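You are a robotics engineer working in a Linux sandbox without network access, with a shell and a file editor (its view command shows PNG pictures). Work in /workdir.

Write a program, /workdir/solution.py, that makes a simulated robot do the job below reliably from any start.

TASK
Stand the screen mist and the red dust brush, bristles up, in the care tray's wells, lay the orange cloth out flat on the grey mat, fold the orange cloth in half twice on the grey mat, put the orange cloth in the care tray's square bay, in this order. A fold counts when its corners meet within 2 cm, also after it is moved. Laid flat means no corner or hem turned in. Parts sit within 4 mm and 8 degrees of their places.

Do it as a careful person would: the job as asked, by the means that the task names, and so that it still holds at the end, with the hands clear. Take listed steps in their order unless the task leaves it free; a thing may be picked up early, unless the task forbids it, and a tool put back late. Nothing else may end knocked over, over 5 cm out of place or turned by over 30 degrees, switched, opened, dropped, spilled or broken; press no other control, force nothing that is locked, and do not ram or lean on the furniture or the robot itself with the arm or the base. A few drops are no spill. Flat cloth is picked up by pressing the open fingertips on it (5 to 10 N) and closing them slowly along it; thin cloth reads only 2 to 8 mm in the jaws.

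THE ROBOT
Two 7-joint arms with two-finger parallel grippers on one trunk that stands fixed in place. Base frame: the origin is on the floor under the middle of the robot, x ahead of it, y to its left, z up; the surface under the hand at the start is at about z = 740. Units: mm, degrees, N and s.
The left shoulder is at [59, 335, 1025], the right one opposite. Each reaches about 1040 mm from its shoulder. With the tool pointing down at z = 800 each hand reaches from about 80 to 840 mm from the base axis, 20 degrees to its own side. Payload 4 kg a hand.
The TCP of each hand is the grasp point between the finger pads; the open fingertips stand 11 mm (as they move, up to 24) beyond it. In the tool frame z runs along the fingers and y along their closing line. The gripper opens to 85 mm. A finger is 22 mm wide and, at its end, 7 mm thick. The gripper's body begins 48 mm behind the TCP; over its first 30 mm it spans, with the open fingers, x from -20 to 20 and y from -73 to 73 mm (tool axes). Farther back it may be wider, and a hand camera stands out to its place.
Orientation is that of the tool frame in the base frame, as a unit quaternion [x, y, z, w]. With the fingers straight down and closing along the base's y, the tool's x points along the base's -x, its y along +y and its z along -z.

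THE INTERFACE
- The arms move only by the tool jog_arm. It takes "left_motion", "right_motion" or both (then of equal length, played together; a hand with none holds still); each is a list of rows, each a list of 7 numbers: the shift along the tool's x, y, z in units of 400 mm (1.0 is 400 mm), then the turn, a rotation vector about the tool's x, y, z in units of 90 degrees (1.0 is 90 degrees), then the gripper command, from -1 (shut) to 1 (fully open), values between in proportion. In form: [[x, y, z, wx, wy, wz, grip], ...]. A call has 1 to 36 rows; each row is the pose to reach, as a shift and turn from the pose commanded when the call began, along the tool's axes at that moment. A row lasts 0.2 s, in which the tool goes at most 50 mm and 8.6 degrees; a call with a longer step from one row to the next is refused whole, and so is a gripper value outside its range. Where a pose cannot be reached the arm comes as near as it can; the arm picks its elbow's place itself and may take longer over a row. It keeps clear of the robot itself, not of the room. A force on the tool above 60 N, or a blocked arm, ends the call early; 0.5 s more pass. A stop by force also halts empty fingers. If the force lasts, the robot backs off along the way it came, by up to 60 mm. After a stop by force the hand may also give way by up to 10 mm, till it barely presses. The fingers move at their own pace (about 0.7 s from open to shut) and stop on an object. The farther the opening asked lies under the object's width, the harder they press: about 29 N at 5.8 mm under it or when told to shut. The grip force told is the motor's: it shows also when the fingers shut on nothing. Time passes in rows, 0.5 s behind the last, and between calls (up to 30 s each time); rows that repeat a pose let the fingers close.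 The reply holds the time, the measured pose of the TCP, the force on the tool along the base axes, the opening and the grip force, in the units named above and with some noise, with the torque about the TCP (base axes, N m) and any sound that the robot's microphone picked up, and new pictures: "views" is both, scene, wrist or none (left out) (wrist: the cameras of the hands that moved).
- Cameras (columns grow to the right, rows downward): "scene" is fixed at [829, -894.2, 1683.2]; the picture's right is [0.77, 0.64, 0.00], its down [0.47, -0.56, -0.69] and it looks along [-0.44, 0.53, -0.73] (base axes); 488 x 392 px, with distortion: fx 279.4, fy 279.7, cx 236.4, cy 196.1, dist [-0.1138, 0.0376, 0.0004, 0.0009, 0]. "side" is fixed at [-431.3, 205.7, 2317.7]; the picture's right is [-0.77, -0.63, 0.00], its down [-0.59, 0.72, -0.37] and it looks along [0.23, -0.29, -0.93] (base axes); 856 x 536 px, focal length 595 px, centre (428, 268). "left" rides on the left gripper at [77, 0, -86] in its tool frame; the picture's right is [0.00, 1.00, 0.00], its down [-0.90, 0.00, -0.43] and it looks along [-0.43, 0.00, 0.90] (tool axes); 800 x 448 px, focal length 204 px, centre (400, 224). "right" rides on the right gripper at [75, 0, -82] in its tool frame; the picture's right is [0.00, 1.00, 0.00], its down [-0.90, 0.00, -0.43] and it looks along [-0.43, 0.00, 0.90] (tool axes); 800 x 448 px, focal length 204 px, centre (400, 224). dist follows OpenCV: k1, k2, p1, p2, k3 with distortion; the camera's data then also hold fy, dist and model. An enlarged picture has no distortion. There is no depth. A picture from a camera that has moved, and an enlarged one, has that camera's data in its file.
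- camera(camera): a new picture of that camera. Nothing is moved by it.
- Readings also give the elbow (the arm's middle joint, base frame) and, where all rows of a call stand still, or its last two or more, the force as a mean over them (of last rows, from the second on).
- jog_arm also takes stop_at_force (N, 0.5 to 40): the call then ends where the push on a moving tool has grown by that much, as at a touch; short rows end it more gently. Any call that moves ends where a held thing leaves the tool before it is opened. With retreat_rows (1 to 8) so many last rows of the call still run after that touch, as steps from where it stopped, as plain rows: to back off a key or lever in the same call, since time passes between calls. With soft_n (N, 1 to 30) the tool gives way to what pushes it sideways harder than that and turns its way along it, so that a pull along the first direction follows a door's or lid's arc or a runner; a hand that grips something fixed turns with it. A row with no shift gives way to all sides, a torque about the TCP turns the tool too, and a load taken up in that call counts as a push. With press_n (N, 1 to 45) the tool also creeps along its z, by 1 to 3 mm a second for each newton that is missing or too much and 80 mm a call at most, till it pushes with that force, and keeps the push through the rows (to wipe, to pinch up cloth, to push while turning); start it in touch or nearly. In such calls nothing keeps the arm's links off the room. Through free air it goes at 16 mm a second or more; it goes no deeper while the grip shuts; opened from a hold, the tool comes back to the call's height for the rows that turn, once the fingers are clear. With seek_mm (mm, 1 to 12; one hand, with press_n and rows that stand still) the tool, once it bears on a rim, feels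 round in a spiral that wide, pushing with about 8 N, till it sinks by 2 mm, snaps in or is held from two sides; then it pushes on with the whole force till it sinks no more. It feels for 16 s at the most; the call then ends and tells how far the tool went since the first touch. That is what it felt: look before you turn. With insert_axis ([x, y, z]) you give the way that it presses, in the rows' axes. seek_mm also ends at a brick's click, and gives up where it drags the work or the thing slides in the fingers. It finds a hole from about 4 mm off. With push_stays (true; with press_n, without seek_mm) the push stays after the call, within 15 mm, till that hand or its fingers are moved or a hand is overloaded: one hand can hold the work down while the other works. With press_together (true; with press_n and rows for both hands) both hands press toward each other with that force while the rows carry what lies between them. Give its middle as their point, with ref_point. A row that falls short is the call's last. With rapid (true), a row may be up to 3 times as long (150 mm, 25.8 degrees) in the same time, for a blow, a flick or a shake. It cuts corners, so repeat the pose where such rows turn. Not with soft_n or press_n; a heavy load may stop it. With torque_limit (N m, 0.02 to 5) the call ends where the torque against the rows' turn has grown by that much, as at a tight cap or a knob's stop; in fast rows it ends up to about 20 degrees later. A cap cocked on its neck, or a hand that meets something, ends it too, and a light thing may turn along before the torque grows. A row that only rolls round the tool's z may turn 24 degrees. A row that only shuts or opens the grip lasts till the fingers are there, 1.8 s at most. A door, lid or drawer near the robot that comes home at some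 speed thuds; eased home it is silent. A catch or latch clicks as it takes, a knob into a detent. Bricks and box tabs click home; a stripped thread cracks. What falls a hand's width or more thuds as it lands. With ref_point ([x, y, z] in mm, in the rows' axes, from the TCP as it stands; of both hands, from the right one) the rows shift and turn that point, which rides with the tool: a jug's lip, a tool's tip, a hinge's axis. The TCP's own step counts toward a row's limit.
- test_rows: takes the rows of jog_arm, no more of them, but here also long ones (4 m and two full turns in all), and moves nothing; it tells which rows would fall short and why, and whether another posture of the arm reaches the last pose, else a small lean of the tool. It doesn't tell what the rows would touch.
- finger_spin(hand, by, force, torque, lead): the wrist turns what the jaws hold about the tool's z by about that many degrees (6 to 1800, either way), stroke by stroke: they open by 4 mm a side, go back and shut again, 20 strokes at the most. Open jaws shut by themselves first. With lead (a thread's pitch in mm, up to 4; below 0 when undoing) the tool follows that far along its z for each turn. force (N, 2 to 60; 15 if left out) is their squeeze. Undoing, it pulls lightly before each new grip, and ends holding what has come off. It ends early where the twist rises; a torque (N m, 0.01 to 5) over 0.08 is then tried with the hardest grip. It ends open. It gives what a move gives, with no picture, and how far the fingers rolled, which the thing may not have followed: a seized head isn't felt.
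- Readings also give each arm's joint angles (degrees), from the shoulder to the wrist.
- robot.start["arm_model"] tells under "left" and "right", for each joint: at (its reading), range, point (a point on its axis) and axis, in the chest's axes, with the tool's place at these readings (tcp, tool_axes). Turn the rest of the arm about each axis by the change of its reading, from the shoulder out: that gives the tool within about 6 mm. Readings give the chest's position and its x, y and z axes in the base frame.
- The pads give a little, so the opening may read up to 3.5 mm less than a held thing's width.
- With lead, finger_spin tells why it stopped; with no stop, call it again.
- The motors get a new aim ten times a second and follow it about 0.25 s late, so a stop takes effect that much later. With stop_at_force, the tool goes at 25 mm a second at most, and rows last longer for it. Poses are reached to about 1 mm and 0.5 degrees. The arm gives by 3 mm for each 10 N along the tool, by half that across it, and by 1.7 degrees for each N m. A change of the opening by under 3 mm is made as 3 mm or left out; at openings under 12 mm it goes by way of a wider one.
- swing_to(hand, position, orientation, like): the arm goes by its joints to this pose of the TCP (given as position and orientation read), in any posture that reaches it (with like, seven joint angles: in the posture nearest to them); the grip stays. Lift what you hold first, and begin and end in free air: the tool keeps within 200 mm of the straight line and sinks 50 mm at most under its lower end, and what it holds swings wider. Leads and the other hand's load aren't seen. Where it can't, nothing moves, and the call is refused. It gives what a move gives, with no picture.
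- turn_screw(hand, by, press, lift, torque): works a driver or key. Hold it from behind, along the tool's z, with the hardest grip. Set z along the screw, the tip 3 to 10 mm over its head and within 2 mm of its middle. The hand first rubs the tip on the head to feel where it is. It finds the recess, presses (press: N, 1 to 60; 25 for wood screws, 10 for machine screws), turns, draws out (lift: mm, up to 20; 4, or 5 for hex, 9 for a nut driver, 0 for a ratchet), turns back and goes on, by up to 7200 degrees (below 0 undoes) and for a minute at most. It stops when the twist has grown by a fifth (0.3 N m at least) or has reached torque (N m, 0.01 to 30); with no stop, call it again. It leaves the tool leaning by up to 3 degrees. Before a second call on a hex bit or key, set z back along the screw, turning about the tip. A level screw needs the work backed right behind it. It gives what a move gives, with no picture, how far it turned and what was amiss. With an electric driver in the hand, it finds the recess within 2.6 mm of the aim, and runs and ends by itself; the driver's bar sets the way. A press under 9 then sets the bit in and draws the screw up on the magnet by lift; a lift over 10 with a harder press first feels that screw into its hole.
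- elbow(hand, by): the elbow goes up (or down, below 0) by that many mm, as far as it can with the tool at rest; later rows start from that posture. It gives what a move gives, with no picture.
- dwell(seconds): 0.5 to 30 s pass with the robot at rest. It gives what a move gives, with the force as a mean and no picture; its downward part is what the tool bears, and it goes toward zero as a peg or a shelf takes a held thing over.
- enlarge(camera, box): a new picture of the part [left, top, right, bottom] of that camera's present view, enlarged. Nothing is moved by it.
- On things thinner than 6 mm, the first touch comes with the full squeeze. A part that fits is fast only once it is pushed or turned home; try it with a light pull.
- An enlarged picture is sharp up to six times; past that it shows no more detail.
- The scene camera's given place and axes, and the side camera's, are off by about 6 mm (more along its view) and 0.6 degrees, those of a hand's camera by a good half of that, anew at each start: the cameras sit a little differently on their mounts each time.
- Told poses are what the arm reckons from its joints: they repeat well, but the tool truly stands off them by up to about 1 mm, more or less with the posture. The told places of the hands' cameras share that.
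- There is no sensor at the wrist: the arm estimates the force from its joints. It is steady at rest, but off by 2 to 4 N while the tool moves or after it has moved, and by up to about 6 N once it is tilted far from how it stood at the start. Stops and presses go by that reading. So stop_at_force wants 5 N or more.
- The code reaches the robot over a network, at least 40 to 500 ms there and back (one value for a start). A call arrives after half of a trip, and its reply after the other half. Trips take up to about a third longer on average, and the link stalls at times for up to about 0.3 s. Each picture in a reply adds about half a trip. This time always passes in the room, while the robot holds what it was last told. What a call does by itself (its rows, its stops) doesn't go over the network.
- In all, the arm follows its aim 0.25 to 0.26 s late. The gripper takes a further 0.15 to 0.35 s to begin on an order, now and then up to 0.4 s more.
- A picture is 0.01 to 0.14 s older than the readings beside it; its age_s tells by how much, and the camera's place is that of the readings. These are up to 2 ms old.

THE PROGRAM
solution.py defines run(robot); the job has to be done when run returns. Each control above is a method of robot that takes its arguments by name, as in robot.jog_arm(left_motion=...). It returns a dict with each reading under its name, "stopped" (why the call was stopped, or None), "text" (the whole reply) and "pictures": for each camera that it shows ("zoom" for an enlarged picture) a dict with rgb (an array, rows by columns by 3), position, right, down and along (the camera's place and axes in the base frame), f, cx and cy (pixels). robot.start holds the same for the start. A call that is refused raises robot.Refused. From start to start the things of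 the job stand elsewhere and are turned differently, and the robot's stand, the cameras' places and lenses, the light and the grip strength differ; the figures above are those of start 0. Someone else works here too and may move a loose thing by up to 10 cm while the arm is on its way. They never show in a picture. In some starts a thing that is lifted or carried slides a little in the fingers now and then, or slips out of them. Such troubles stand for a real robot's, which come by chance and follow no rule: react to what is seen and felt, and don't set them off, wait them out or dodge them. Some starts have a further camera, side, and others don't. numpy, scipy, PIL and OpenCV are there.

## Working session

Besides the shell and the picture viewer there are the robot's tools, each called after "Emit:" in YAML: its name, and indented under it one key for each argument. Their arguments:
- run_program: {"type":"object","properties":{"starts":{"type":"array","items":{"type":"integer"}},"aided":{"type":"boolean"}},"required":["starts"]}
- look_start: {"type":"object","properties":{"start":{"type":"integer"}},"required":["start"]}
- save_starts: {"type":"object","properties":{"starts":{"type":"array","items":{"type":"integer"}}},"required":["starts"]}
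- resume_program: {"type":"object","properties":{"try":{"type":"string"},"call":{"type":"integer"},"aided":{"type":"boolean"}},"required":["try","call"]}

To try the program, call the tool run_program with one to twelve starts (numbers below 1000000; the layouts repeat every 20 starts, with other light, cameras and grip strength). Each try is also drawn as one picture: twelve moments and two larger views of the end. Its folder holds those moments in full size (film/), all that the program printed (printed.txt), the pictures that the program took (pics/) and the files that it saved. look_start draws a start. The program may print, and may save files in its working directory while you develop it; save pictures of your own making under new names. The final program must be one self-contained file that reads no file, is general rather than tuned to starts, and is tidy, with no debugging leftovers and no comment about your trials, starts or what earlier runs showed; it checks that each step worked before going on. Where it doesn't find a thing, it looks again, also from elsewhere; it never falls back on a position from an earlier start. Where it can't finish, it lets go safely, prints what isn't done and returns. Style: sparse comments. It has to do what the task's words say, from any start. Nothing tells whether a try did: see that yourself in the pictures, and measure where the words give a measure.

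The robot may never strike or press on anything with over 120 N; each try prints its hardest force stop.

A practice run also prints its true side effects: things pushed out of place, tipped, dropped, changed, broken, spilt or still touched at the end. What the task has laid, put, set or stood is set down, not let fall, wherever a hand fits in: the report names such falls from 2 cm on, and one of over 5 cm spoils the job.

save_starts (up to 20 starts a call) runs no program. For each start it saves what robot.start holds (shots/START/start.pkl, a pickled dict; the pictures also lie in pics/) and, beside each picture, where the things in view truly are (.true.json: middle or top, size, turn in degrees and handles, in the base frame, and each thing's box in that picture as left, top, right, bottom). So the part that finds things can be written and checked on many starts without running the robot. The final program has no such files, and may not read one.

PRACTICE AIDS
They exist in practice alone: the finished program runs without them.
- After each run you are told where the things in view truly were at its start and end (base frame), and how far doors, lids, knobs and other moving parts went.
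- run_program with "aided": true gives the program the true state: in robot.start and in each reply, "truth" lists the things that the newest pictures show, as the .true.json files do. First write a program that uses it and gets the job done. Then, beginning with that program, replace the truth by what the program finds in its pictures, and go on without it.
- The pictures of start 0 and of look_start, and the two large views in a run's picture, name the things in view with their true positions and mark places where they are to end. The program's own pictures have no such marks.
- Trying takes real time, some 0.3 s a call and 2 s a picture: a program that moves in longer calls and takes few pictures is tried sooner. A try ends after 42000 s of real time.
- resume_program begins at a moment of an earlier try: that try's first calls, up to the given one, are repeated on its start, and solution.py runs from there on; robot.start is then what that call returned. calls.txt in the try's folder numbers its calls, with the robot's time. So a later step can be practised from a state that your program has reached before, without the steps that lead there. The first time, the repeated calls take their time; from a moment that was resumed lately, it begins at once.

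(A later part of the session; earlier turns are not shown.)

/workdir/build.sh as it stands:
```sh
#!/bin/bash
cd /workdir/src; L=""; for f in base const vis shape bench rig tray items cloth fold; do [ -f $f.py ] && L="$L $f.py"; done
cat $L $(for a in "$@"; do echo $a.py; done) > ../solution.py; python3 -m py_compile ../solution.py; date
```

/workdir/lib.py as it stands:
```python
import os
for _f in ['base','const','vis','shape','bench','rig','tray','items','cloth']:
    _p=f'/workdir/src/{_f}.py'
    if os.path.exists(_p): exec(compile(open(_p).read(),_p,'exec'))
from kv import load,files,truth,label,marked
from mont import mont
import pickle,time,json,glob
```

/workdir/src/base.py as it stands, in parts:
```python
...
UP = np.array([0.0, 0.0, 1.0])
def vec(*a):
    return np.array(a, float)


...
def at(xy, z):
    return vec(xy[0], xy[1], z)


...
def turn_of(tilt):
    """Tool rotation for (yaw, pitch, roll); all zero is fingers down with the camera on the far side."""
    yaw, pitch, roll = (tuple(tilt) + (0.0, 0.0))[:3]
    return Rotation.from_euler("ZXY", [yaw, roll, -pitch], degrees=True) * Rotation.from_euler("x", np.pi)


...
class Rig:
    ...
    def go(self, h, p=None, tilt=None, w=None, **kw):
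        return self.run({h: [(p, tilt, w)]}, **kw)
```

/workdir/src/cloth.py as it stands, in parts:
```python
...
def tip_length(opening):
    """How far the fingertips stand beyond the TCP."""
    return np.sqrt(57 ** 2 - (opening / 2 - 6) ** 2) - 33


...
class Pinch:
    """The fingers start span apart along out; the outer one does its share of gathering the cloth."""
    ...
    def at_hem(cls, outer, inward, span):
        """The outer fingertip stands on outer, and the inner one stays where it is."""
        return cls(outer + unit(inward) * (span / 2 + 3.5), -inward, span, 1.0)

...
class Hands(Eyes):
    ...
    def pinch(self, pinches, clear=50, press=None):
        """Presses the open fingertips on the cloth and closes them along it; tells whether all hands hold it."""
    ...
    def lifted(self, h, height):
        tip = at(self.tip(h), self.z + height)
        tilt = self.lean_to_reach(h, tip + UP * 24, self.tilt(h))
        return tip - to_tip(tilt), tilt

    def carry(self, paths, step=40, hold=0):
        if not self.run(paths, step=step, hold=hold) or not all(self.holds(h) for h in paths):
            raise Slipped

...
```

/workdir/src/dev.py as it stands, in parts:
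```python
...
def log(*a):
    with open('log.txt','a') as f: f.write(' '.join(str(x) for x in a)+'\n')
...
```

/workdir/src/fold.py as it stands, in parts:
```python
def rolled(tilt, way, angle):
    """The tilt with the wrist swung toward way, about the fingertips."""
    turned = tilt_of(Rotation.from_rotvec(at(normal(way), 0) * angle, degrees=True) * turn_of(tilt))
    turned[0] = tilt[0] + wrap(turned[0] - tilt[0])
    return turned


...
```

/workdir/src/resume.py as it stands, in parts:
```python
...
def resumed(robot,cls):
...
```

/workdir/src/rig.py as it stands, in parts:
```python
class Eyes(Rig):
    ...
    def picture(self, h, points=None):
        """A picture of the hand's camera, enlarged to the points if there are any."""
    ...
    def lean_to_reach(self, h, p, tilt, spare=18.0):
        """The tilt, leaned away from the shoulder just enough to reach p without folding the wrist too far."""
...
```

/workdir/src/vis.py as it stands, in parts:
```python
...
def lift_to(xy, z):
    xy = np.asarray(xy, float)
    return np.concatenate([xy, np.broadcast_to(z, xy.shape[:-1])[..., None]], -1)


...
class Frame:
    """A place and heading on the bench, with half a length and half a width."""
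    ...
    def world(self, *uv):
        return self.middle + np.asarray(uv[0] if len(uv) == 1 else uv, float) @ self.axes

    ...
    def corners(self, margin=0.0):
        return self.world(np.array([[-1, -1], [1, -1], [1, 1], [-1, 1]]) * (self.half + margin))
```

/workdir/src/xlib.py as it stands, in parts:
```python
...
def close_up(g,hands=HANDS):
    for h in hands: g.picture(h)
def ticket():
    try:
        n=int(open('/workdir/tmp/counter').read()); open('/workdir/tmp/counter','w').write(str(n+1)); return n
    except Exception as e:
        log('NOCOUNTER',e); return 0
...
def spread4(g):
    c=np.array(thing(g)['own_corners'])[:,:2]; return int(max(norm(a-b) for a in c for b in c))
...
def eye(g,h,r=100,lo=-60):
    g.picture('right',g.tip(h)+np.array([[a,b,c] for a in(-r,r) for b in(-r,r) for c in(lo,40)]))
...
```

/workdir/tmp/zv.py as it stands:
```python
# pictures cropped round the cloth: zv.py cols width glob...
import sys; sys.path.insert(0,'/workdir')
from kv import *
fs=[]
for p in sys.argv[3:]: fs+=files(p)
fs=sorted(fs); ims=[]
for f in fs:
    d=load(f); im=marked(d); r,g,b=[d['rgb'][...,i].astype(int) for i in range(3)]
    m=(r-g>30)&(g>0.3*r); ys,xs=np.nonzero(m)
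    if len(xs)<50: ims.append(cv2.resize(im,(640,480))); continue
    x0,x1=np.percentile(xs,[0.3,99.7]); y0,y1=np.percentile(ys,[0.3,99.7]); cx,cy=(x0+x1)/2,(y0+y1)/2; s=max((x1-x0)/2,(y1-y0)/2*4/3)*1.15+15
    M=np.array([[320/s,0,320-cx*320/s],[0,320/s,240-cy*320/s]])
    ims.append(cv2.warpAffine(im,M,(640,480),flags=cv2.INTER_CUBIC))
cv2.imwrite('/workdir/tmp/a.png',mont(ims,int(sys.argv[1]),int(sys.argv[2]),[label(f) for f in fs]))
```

View /workdir/tmp/a.png

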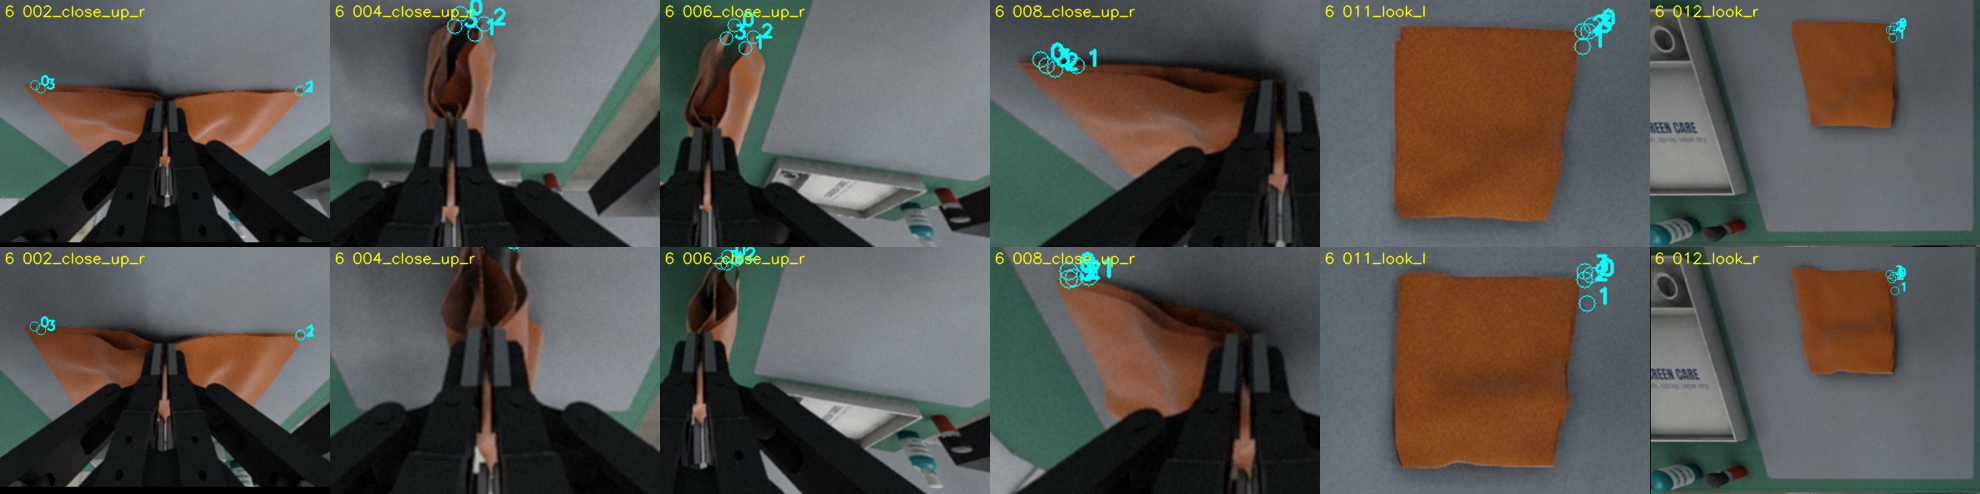

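```bash
cd /workdir; echo 0 > tmp/counter
cat > src/exp15.py <<'E'

def top(g,bay):
    g.run({'left':[(at(bay.middle-vec(60,0),g.z+260),(0,0),85)]})
    g.picture('left',lift_to(Frame(bay.middle,0,(120,120)).corners(),g.z))
def stow(g,packet,bay,span,roll,press,shift,gap=6):
    h='left'; c=packet.world(shift,packet.half[1]); o=packet.axes[1]
    k=Pinch.at_hem(c+o*gap,-o,span); k.tilt=vec(packet.angle,0,0)
    g.go('right',at(packet.middle+vec(-130,-130),g.z+200),(45,35))
    if not g.pinch({h:k},press=press): return False
    close_up(g,[h])
    hang=2*packet.half[1]+gap-span-4; way=bay.axes[1]; end=bay.world(shift,hang-packet.half[1]+6); floor=g.z+4
    def pose(back,height,share,opening=None):
        tip=at(end-way*back,floor+height); t=g.lean_to_reach(h,tip+UP*24,rolled(vec(bay.angle,0,0),way,roll*share),spare=12)
        return tip-turn_of(t).apply([0,0,tip_length(opening or 0)]),t,opening
    low=6+roll/5; rim=hang+28
    g.carry({h:[g.lifted(h,hang+14),pose(rim+30,hang+8,0)]},step=20); eye(g,h,110,-190)
    g.carry({h:[pose(70,hang-12,0.3),pose(45,58,0.7),pose(20,26,1),pose(0,low,1)]},step=15)
    eye(g,h,130,-20)
    rise=np.sin(np.radians(roll))/2
    g.run({h:[pose(-w/2,low+w*rise,1,w) for w in(10,20,30,40)]+[pose(-b,low+40*rise+up,1,40) for b,up in((20,0),(30,25),(35,60))]},step=12)
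    g.grips={}
def run(robot):
    g=resumed(robot,Folder); m=g.mat; n=ticket(); log('TICKET',n)
    bay=Frame((507,315),0,(95,95)); packet=Frame((591,4),-1,(73,76))
    stow(g,packet,bay,*[(52,30,10,10),(40,30,14,10)][n])
    top(g,bay); log('SPREAD',spread4(g))
E
./build.sh dev resume xlib exp15 guard
```

```text
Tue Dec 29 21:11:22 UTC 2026
```

Emit:
resume_program:
  try: "039_start6"
  call: 140
  aided: true

```text
start 6: the program ran to its end; ended at 308 s after 14 calls; force stops 0; side effects: none; picture: runs/041_start6/film.png
truly, at the start (base frame, mm): screen mist middle [343.0, 343.0, 785.0], turned -81.0 degrees; red dust brush middle [344.0, 250.0, 768.0], turned -147.0 degrees; orange cloth middle [411.0, -296.0, 762.0], its own corners [[423.0, -301.0, 741.0], [411.0, -393.0, 741.0], [399.0, -279.0, 807.0], [459.0, -199.0, 741.0]], 24% lying open; grey mat top [518.0, 5.0, 740.0], turned -90.0 degrees; care tray's square bay top [507.0, 315.0, 744.0], turned -90.0 degrees; care tray middle [538.0, 315.0, 755.0], turned -90.0 degrees; white charging lead middle [617.0, -360.0, 742.0]
truly, at the end (base frame, mm): screen mist middle [343.0, 343.0, 785.0], turned -81.0 degrees; red dust brush middle [344.0, 250.0, 768.0], turned -147.0 degrees; orange cloth middle [505.0, 307.0, 750.0], its own corners [[583.0, 242.0, 745.0], [566.0, 240.0, 746.0], [573.0, 237.0, 745.0], [572.0, 242.0, 747.0]], 25% lying open; grey mat top [518.0, 5.0, 740.0], turned -90.0 degrees; care tray's square bay top [507.0, 315.0, 744.0], turned -90.0 degrees; care tray middle [538.0, 315.0, 755.0], turned -90.0 degrees; white charging lead middle [617.0, -360.0, 742.0]; small flat plug middle [716.0, -334.0, 744.0], turned -90.0 degrees; wide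 plug middle [717.0, -386.0, 744.0], turned -90.0 degrees; black charging lead middle [617.0, -484.0, 742.0]
```

Emit:
resume_program:
  try: "039_start6"
  call: 140
  aided: true

```text
start 6: the program ran to its end; ended at 307 s after 14 calls; force stops 0; side effects: none; picture: runs/042_start6/film.png
truly, at the start (base frame, mm): screen mist middle [343.0, 343.0, 785.0], turned -81.0 degrees; red dust brush middle [344.0, 250.0, 768.0], turned -147.0 degrees; orange cloth middle [411.0, -296.0, 762.0], its own corners [[423.0, -301.0, 741.0], [411.0, -393.0, 741.0], [399.0, -279.0, 807.0], [459.0, -199.0, 741.0]], 24% lying open; grey mat top [518.0, 5.0, 740.0], turned -90.0 degrees; care tray's square bay top [507.0, 315.0, 744.0], turned -90.0 degrees; care tray middle [538.0, 315.0, 755.0], turned -90.0 degrees; white charging lead middle [617.0, -360.0, 742.0]
truly, at the end (base frame, mm): screen mist middle [343.0, 343.0, 785.0], turned -81.0 degrees; red dust brush middle [344.0, 250.0, 768.0], turned -147.0 degrees; orange cloth middle [507.0, 284.0, 755.0], its own corners [[602.0, 254.0, 754.0], [478.0, 174.0, 748.0], [484.0, 166.0, 741.0], [559.0, 248.0, 753.0]], 33% lying open; grey mat top [518.0, 5.0, 740.0], turned -90.0 degrees; care tray's square bay top [506.0, 319.0, 744.0], turned -91.0 degrees; care tray middle [537.0, 319.0, 755.0], turned -91.0 degrees; white charging lead middle [617.0, -360.0, 742.0]; small flat plug middle [716.0, -334.0, 744.0], turned -90.0 degrees; wide plug middle [717.0, -386.0, 744.0], turned -90.0 degrees; black charging lead middle [617.0, -484.0, 742.0]
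```

```bash
cd /workdir; for r in 041 042; do cut -c1-260 runs/${r}_start6/log.txt | tail -n +3 | grep -v Nones; done; python3 tmp/zv.py 4 450 '041_start6/k*' '042_start6/k*'
```

```text
TICKET 0
#1 285.3s/265 jog_ stow | r [460,-126,939] [45,35,0] w84.8 F[-3,-2,0] C[[662,-72,742],[648,-68,741],[659,-66,741],[658,-70,743]] 0.26
   PINCH left start [602, 56] out 89 span 52 share 1.0 tilt [-1.  0.  0.]
#2 287.5s/272 jog_ pinch<stow | l [602,57,809] [-1,0,0] w52.4 F[1,1,0] C[[662,-72,742],[648,-68,741],[659,-66,741],[658,-70,743]] 0.26
#3 288.7s/277 jog_ pinch<stow | l [602,56,765] [-1,0,0] w52.4 F[1,1,0] C[[662,-72,742],[648,-68,741],[659,-66,741],[658,-70,743]] 0.26
#4 290.3s/293 jog_ pinch<stow | l [602,54,762] [-1,0,0] w53.6 F[-2,-1,9] T-0.30 r-0.5 C[[662,-72,741],[648,-68,741],[659,-66,741],[658,-70,743]] 0.26
#5 293.9s/348 jog_ pinch<stow | l [605,34,766] [-1,0,0] w7.2 F[-1,6,11] T0.22 r0.3 C[[662,-77,741],[644,-76,741],[659,-66,741],[658,-75,742]] 0.21
#6 295.1s/368 jog_ pinch<stow | l [601,30,780] [-1,0,0] w6.5 F[1,-1,0] C[[660,-80,741],[643,-79,741],[658,-68,741],[656,-79,742]] 0.22
>> pinch True
#8 298.9s/428 jog_ carry<stow | l [517,186,878] [0,0,0] w6.5 F[0,-1,0] C[[582,169,747],[565,170,743],[573,169,741],[567,169,749]] 0.1
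#10 302.7s/486 jog_ carry<stow | l [516,360,776] [0,0,-30] w6.5 F[0,-2,1] C[[583,239,745],[565,235,746],[573,233,745],[572,238,747]] 0.23
#12 305.9s/506 jog_ stow | l [517,393,846] [0,0,-30] w40.3 F[0,0,0] C[[583,242,745],[566,240,746],[573,237,745],[572,242,747]] 0.25
#13 308.1s/510 jog_ top | l [447,316,1000] [0,0,0] w85.1 F[0,0,1] C[[583,242,745],[566,240,746],[573,237,745],[572,242,747]] 0.25
SPREAD 17
TICKET 1
#1 285.2s/6 jog_ stow | r [461,-126,940] [45,35,0] w84.8 F[-3,-2,0] C[[662,-72,742],[648,-68,741],[659,-66,741],[658,-70,743]] 0.26
   PINCH left start [602, 62] out 89 span 40 share 1.0 tilt [-1.  0.  0.]
#2 287.4s/10 jog_ pinch<stow | l [602,63,811] [-1,0,0] w40.3 F[1,0,0] C[[662,-72,742],[648,-68,741],[659,-66,741],[658,-70,743]] 0.26
#3 288.7s/16 jog_ pinch<stow | l [602,62,766] [-1,0,0] w40.3 F[1,0,0] C[[662,-72,742],[648,-68,741],[659,-66,741],[658,-70,743]] 0.26
#4 290.3s/30 jog_ pinch<stow | l [602,58,763] [-2,0,-1] w41.9 F[-3,-1,14] T-0.24 r-0.9 C[[662,-72,741],[648,-68,741],[659,-66,741],[658,-70,743]] 0.26
#5 292.9s/69 jog_ pinch<stow | l [605,41,766] [-1,0,0] w2.3 F[-2,2,14] T-0.21 r-0.5 C[[663,-71,741],[648,-68,741],[659,-66,741],[660,-70,742]] 0.24
#6 294.1s/88 jog_ pinch<stow | l [602,41,776] [-1,0,0] w2.3 F[1,0,-1] C[[663,-68,741],[648,-68,741],[659,-66,741],[660,-67,743]] 0.25
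>> pinch True
#8 298.0s/139 jog_ carry<stow | l [516,188,890] [0,0,0] w2.3 F[0,-1,-1] C[[588,196,758],[518,82,742],[528,78,741],[556,158,756]] 0.17
#10 302.2s/193 jog_ carry<stow | l [517,370,775] [0,0,-30] w2.3 F[1,-2,2] C[[603,252,754],[481,170,746],[487,161,741],[558,243,753]] 0.31
#12 305.4s/219 jog_ stow | l [517,405,846] [0,0,-30] w40.3 F[0,0,1] C[[602,254,754],[478,174,748],[484,166,741],[559,248,753]] 0.33
#13 307.3s/223 jog_ top | l [447,315,1000] [0,0,0] w84.8 F[1,0,1] C[[602,254,754],[478,174,748],[484,166,741],[559,248,753]] 0.33
SPREAD 147
```

View /workdir/tmp/a.png

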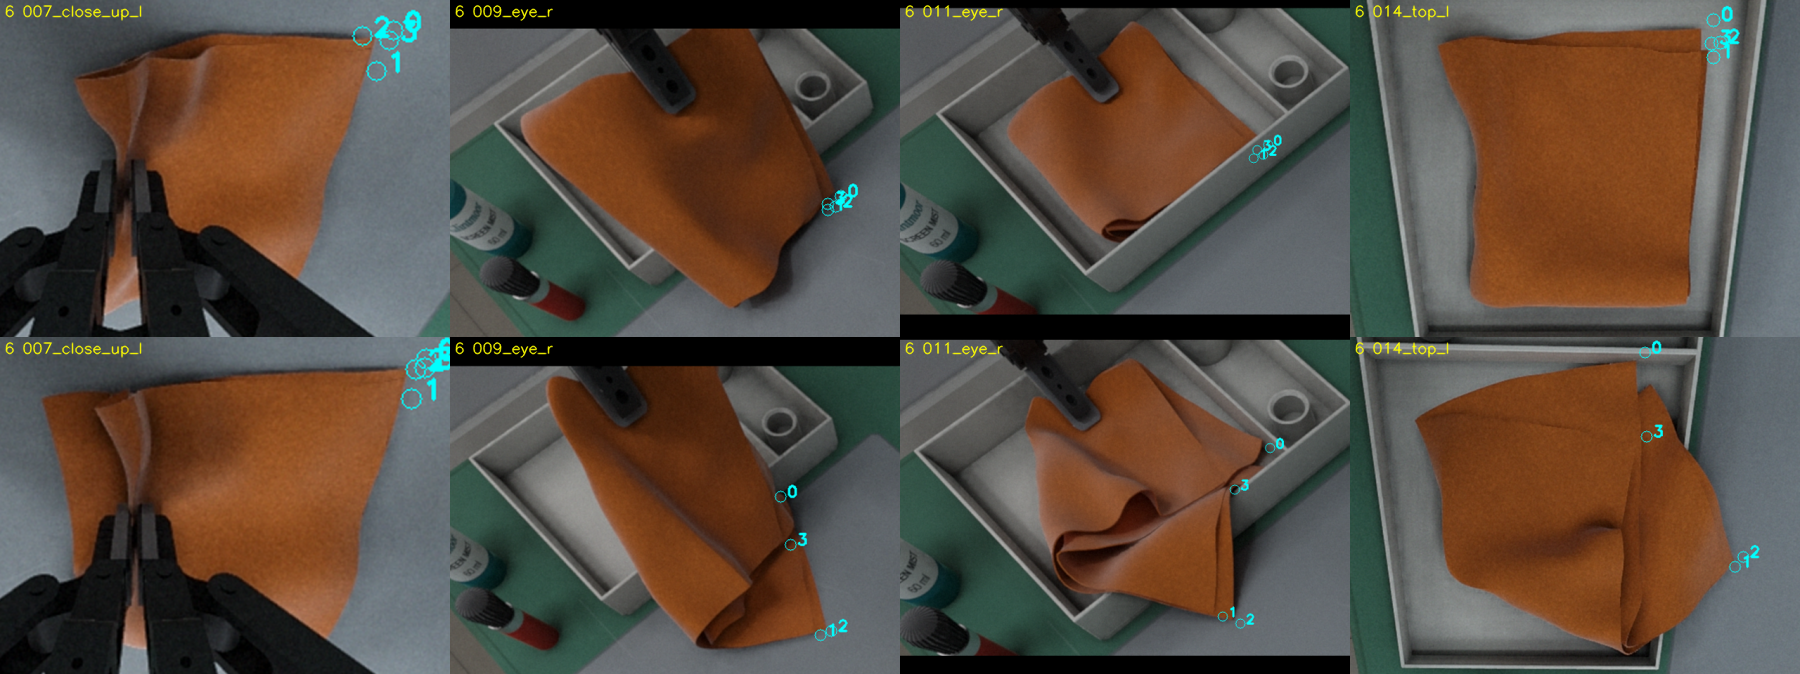

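```bash
cd /workdir; python3 story.py 012 | cut -c1-420; cat feat.py | head -40; cat tmp/v4.py
```

```text
0: VAR 0 5 4 15 OPEN 25/27 r46+@23 TRAIL l52+@32 <352> LAY_AWAY [open_up T] OPEN 65/63 l58/r58+@49 <198> LAY_AWAY [turn_out T] OPEN 64/62 l58/r58+@62 <208> LAY_AWAY [turn_out T] OPEN 64/63 l58/r58+@75 <275> [lay_flat T] OPEN 93/91 SMOOTH OPEN 91/89 l58/r58+@101 <262> LAY_AWAY [turn_out T] OPEN 88/85 SMOOTH OPEN 96/94 FLAT [694, -126] 3 [149, 147] l46/r46-@129 l52/r52+@137 FOLD1 [634, -35] 0 [74, 151] l46+@156 FOLD2 [
1: VAR 1 7 4 15 OPEN 22/23 r46+@23 TRAIL l52+@32 <283> LAY_AWAY [open_up T] OPEN 61/60 l58/r58+@45 <285> [lay_flat T] OPEN 85/84 SMOOTH OPEN 92/89 SMOOTH OPEN 53/55 l58/r58+@82 <223> LAY_AWAY [turn_out T] OPEN 74/73 SMOOTH OPEN 67/67 l58/r58+@106 <236> LAY_AWAY [turn_out T] OPEN 84/82 SMOOTH OPEN 88/85 SMOOTH OPEN 57/68 GIVEUP cap
3: VAR 2 5 7 15 OPEN 20/22 r46+@23 TRAIL l52+@32 <332> LAY_AWAY [open_up T] OPEN 61/60 l58/r58+@45 <275> LAY_AWAY [turn_out T] OPEN 82/81 SMOOTH OPEN 73/73 l58/r58-@67 [turn_out F] OPEN 74/73 l66/r66-@73 [turn_out F] OPEN 73/73 l74/r74+@81 <203> LAY_AWAY [turn_out T] OPEN 67/66 l58/r58+@94 RECOVER OPEN 58/57 l58/r58+@106 <206> LAY_AWAY [turn_out T] OPEN 53/54 l58/r58+@119 <206> LAY_AWAY [turn_out T] OPEN 55/56 l58/r5
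4: VAR 3 7 7 15 OPEN 20/22 r58+@23 TRAIL l52+@32 <259> LAY_AWAY l52+@44 <234> LAY_AWAY [open_up T] OPEN 50/50 l58/r58+@57 <272> [lay_flat T] OPEN 80/82 SMOOTH OPEN 90/90 SMOOTH OPEN 25/35 r46+@95 TRAIL l52+@104 <355> LAY_AWAY l52+@116 <193> LAY_AWAY [open_up T] OPEN 57/57 GIVEUP cap
5: VAR 4 5 4 -12 OPEN 21/23 r46+@23 TRAIL l52-@36 l62-@47 l72+@54 <211> LAY_AWAY [open_up T] OPEN 82/81 SMOOTH OPEN 79/79 l58/r58+@78 <194> LAY_AWAY [turn_out T] OPEN 72/72 SMOOTH OPEN 53/56 l58/r58+@102 RECOVER OPEN 38/40 r46+@115 TRAIL l52+@124 <287> LAY_AWAY l52+@136 <193> LAY_AWAY [open_up T] OPEN 71/72 GIVEUP cap
6: VAR 5 7 4 -12 OPEN 23/24 r46+@23 TRAIL l52+@32 <368> LAY_AWAY l52+@44 <222> LAY_AWAY [open_up T] OPEN 89/88 SMOOTH OPEN 75/82 l58/r58+@68 <284> [lay_flat T] OPEN 93/93 SMOOTH OPEN 24/30 r46+@93 TRAIL l52+@102 <208> LAY_AWAY [open_up T] OPEN 23/26 r46+@116 TRAIL l52+@125 <354> LAY_AWAY l52+@137 <188> LAY_AWAY [open_up T] OPEN 51/52 GIVEUP cap
8: VAR 6 5 7 -12 OPEN 23/24 r46+@23 TRAIL l52+@32 <294> LAY_AWAY l52+@44 <204> LAY_AWAY [open_up T] OPEN 84/82 SMOOTH OPEN 85/84 l58/r58+@68 <201> LAY_AWAY [turn_out T] OPEN 90/88 SMOOTH OPEN 27/32 r46+@91 TRAIL l52+@100 <248> LAY_AWAY [open_up T] OPEN 28/30 r46+@114 TRAIL l52+@123 <359> LAY_AWAY l52+@135 <238> LAY_AWAY [open_up T] OPEN 43/46 GIVEUP cap
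11: VAR 7 7 7 -12 OPEN 24/25 r46+@23 TRAIL l52+@32 <330> LAY_AWAY l52+@44 <220> LAY_AWAY [open_up T] OPEN 76/76 SMOOTH OPEN 81/81 SMOOTH OPEN 86/86 SMOOTH OPEN 84/86 l58/r58+@90 <283> [lay_flat T] OPEN 90/90 SMOOTH OPEN 75/75 l58/r58+@116 <236> LAY_AWAY [turn_out T] OPEN 94/92 SMOOTH OPEN 83/81 GIVEUP cap
12: VAR 8 5 4 15 OPEN 20/23 r46+@23 TRAIL l52-@36 l62+@43 <274> LAY_AWAY [open_up T] OPEN 58/57 l58/r58+@56 <303> LAY_AWAY [turn_out T] OPEN 54/54 l58/r58+@69 <246> LAY_AWAY [turn_out T] OPEN 51/50 l58/r58+@82 <230> LAY_AWAY [turn_out T] OPEN 48/48 l58/r58+@95 <199> LAY_AWAY [turn_out T] OPEN 51/50 l58/r58+@108 <193> LAY_AWAY [turn_out T] OPEN 46/48 l58/r58+@121 <280> LAY_AWAY [turn_out T] OPEN 33/33 r46+@135 TRAIL l
14: VAR 9 7 4 15 OPEN 20/22 r58+@23 TRAIL l52+@32 <309> LAY_AWAY l52+@44 <195> LAY_AWAY [open_up T] OPEN 38/40 r46+@58 TRAIL l52-@71 l62-@82 l72+@89 RECOVER OPEN 22/24 r46+@105 TRAIL l52-@118 l62-@123 l72-@128 [open_up T] OPEN 25/27 r46-@143 [open_up F] OPEN 25/27 r54+@152 TRAIL l52+@161 RECOVER OPEN 15/18 GIVEUP cap
16: VAR 10 5 7 15 OPEN 22/23 r46+@23 TRAIL l52+@32 <336> LAY_AWAY [open_up T] OPEN 48/49 l58/r58+@45 <248> LAY_AWAY [turn_out T] OPEN 51/51 l58/r58+@58 <180> LAY_AWAY [turn_out T] OPEN 57/57 l58/r58+@71 <214> LAY_AWAY [turn_out T] OPEN 60/60 l58/r58+@84 !87(the arm can't take tha) RECOVER OPEN 45/46 l58/r58+@96 <221> LAY_AWAY [turn_out T] OPEN 59/60 l58/r58+@109 <198> LAY_AWAY [turn_out T] OPEN 61/62 l58/r58+@122 REC
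19: VAR 11 7 7 15 OPEN 21/22 r46-@27 [open_up F] OPEN 22/23 r54+@36 TRAIL l52+@45 <281> LAY_AWAY [open_up T] OPEN 66/66 l58/r58+@62 <198> LAY_AWAY [turn_out T] OPEN 57/57 l58/r58+@75 RECOVER OPEN 19/21 r46+@91 TRAIL l52+@100 <272> LAY_AWAY l52+@112 <221> LAY_AWAY [open_up T] OPEN 47/48 l58/r58+@125 RECOVER OPEN 44/45 GIVEUP cap
from lib import *
def sets(pats):
    out=[]
    for pat in pats:
        fs=files(pat); i=0
        while i<len(fs):
            grp=[fs[i]]
            if i+1<len(fs) and fs[i].rsplit('/',1)[0]==fs[i+1].rsplit('/',1)[0] and int(fs[i+1].split('/')[-1][1:4])==int(fs[i].split('/')[-1][1:4])+1: grp.append(fs[i+1])
            i+=len(grp); out.append(grp)
    return out
def sight(grp):
    ds=[load(f) for f in grp]; d=ds[0]; pics=[remounted(x,x['fix']) for x in ds]; m=Frame(*d['mat'])
    ch=Chart(m.world(0,-100),vec(330,480),d['z']+1)
    hid=[np.array(d['now'][h+'_position']) for h in HANDS if d['now'][h+'_position'][2]<860]
    s=Sight(pics,ch,hid); s.d=d; s.bgr=ch.draw(pics[0],d['bgr']); s.mat=m; s.pics=pics
    t=truth(d); s.C=np.array(t['own_corners']) if t else None
    return s
def patch(s,c):
    bis=c.inward; q=c.tip+bis*25-s.chart.origin
    M=np.array([[normal(bis)[1],bis[1],0],[normal(bis)[0],bis[0],0]])/1.3; M[:,2]=q[::-1]-M[:,:2]@[60,60]
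    return cv2.warpAffine(s.bgr,M,(120,120),flags=cv2.WARP_INVERSE_MAP|cv2.INTER_CUBIC)
import sys,re; sys.path.insert(0,'/workdir')
from tv import *
run=sys.argv[1]; cols=int(sys.argv[2]); W=int(sys.argv[3])
ims=[];lab=[]
for spec in sys.argv[4:]:
    k,*rng=spec.split(':'); lo,hi=(map(int,rng) if rng else (0,9999))
    d=f'/workdir/runs/{run}_start{k}'; P={};n=0
    for l in open(d+'/log.txt'):
        m=re.match(r'#(\d+)',l)
        if m and ('enla' in l): n=int(m[1])
        m=re.match(r'\s+PINCH (\w+) start \[(-?\d+), (-?\d+)\] out (-?\d+) span ([\d.]+)',l)
        if m: P.setdefault(n,[]).append([float(x) for x in m.groups()[1:]])
    for g in sets([f'{run}_start{k}/k*look*']):
        n=int(g[-1].split('/')[-1][1:4])
        if not lo<=n<=hi: continue
        im,s=top(g); im=im.copy(); ch=s.chart; H,Wd=ch.shape
        def px(p): q=np.array(p[:2])-ch.origin; return (int(Wd-1-q[1]-170),int(H-1-q[0]-70))
        for x,y,o,sp in P.get(n,[]):
            w=toward(o)
            for sg in(1,-1):
                c=vec(x,y)+sg*w*(sp/2+3.5); cv2.line(im,px(c+normal(w)*11),px(c-normal(w)*11),(255,255,255) if sg>0 else (255,0,255),5)
        ims.append(im[20:,:-60]); lab.append(label(g[0]).split('_')[0]+' %d'%(100*s.open))
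cv2.imwrite('/workdir/tmp/a.png',mont(ims,cols,W,lab)); print(len(ims))
```

```bash
cd /workdir; python3 tmp/v4.py 012 7 280 0:0:75 3:0:70 4:0:70 12:0:70 16:0:70
```

```text
27
```

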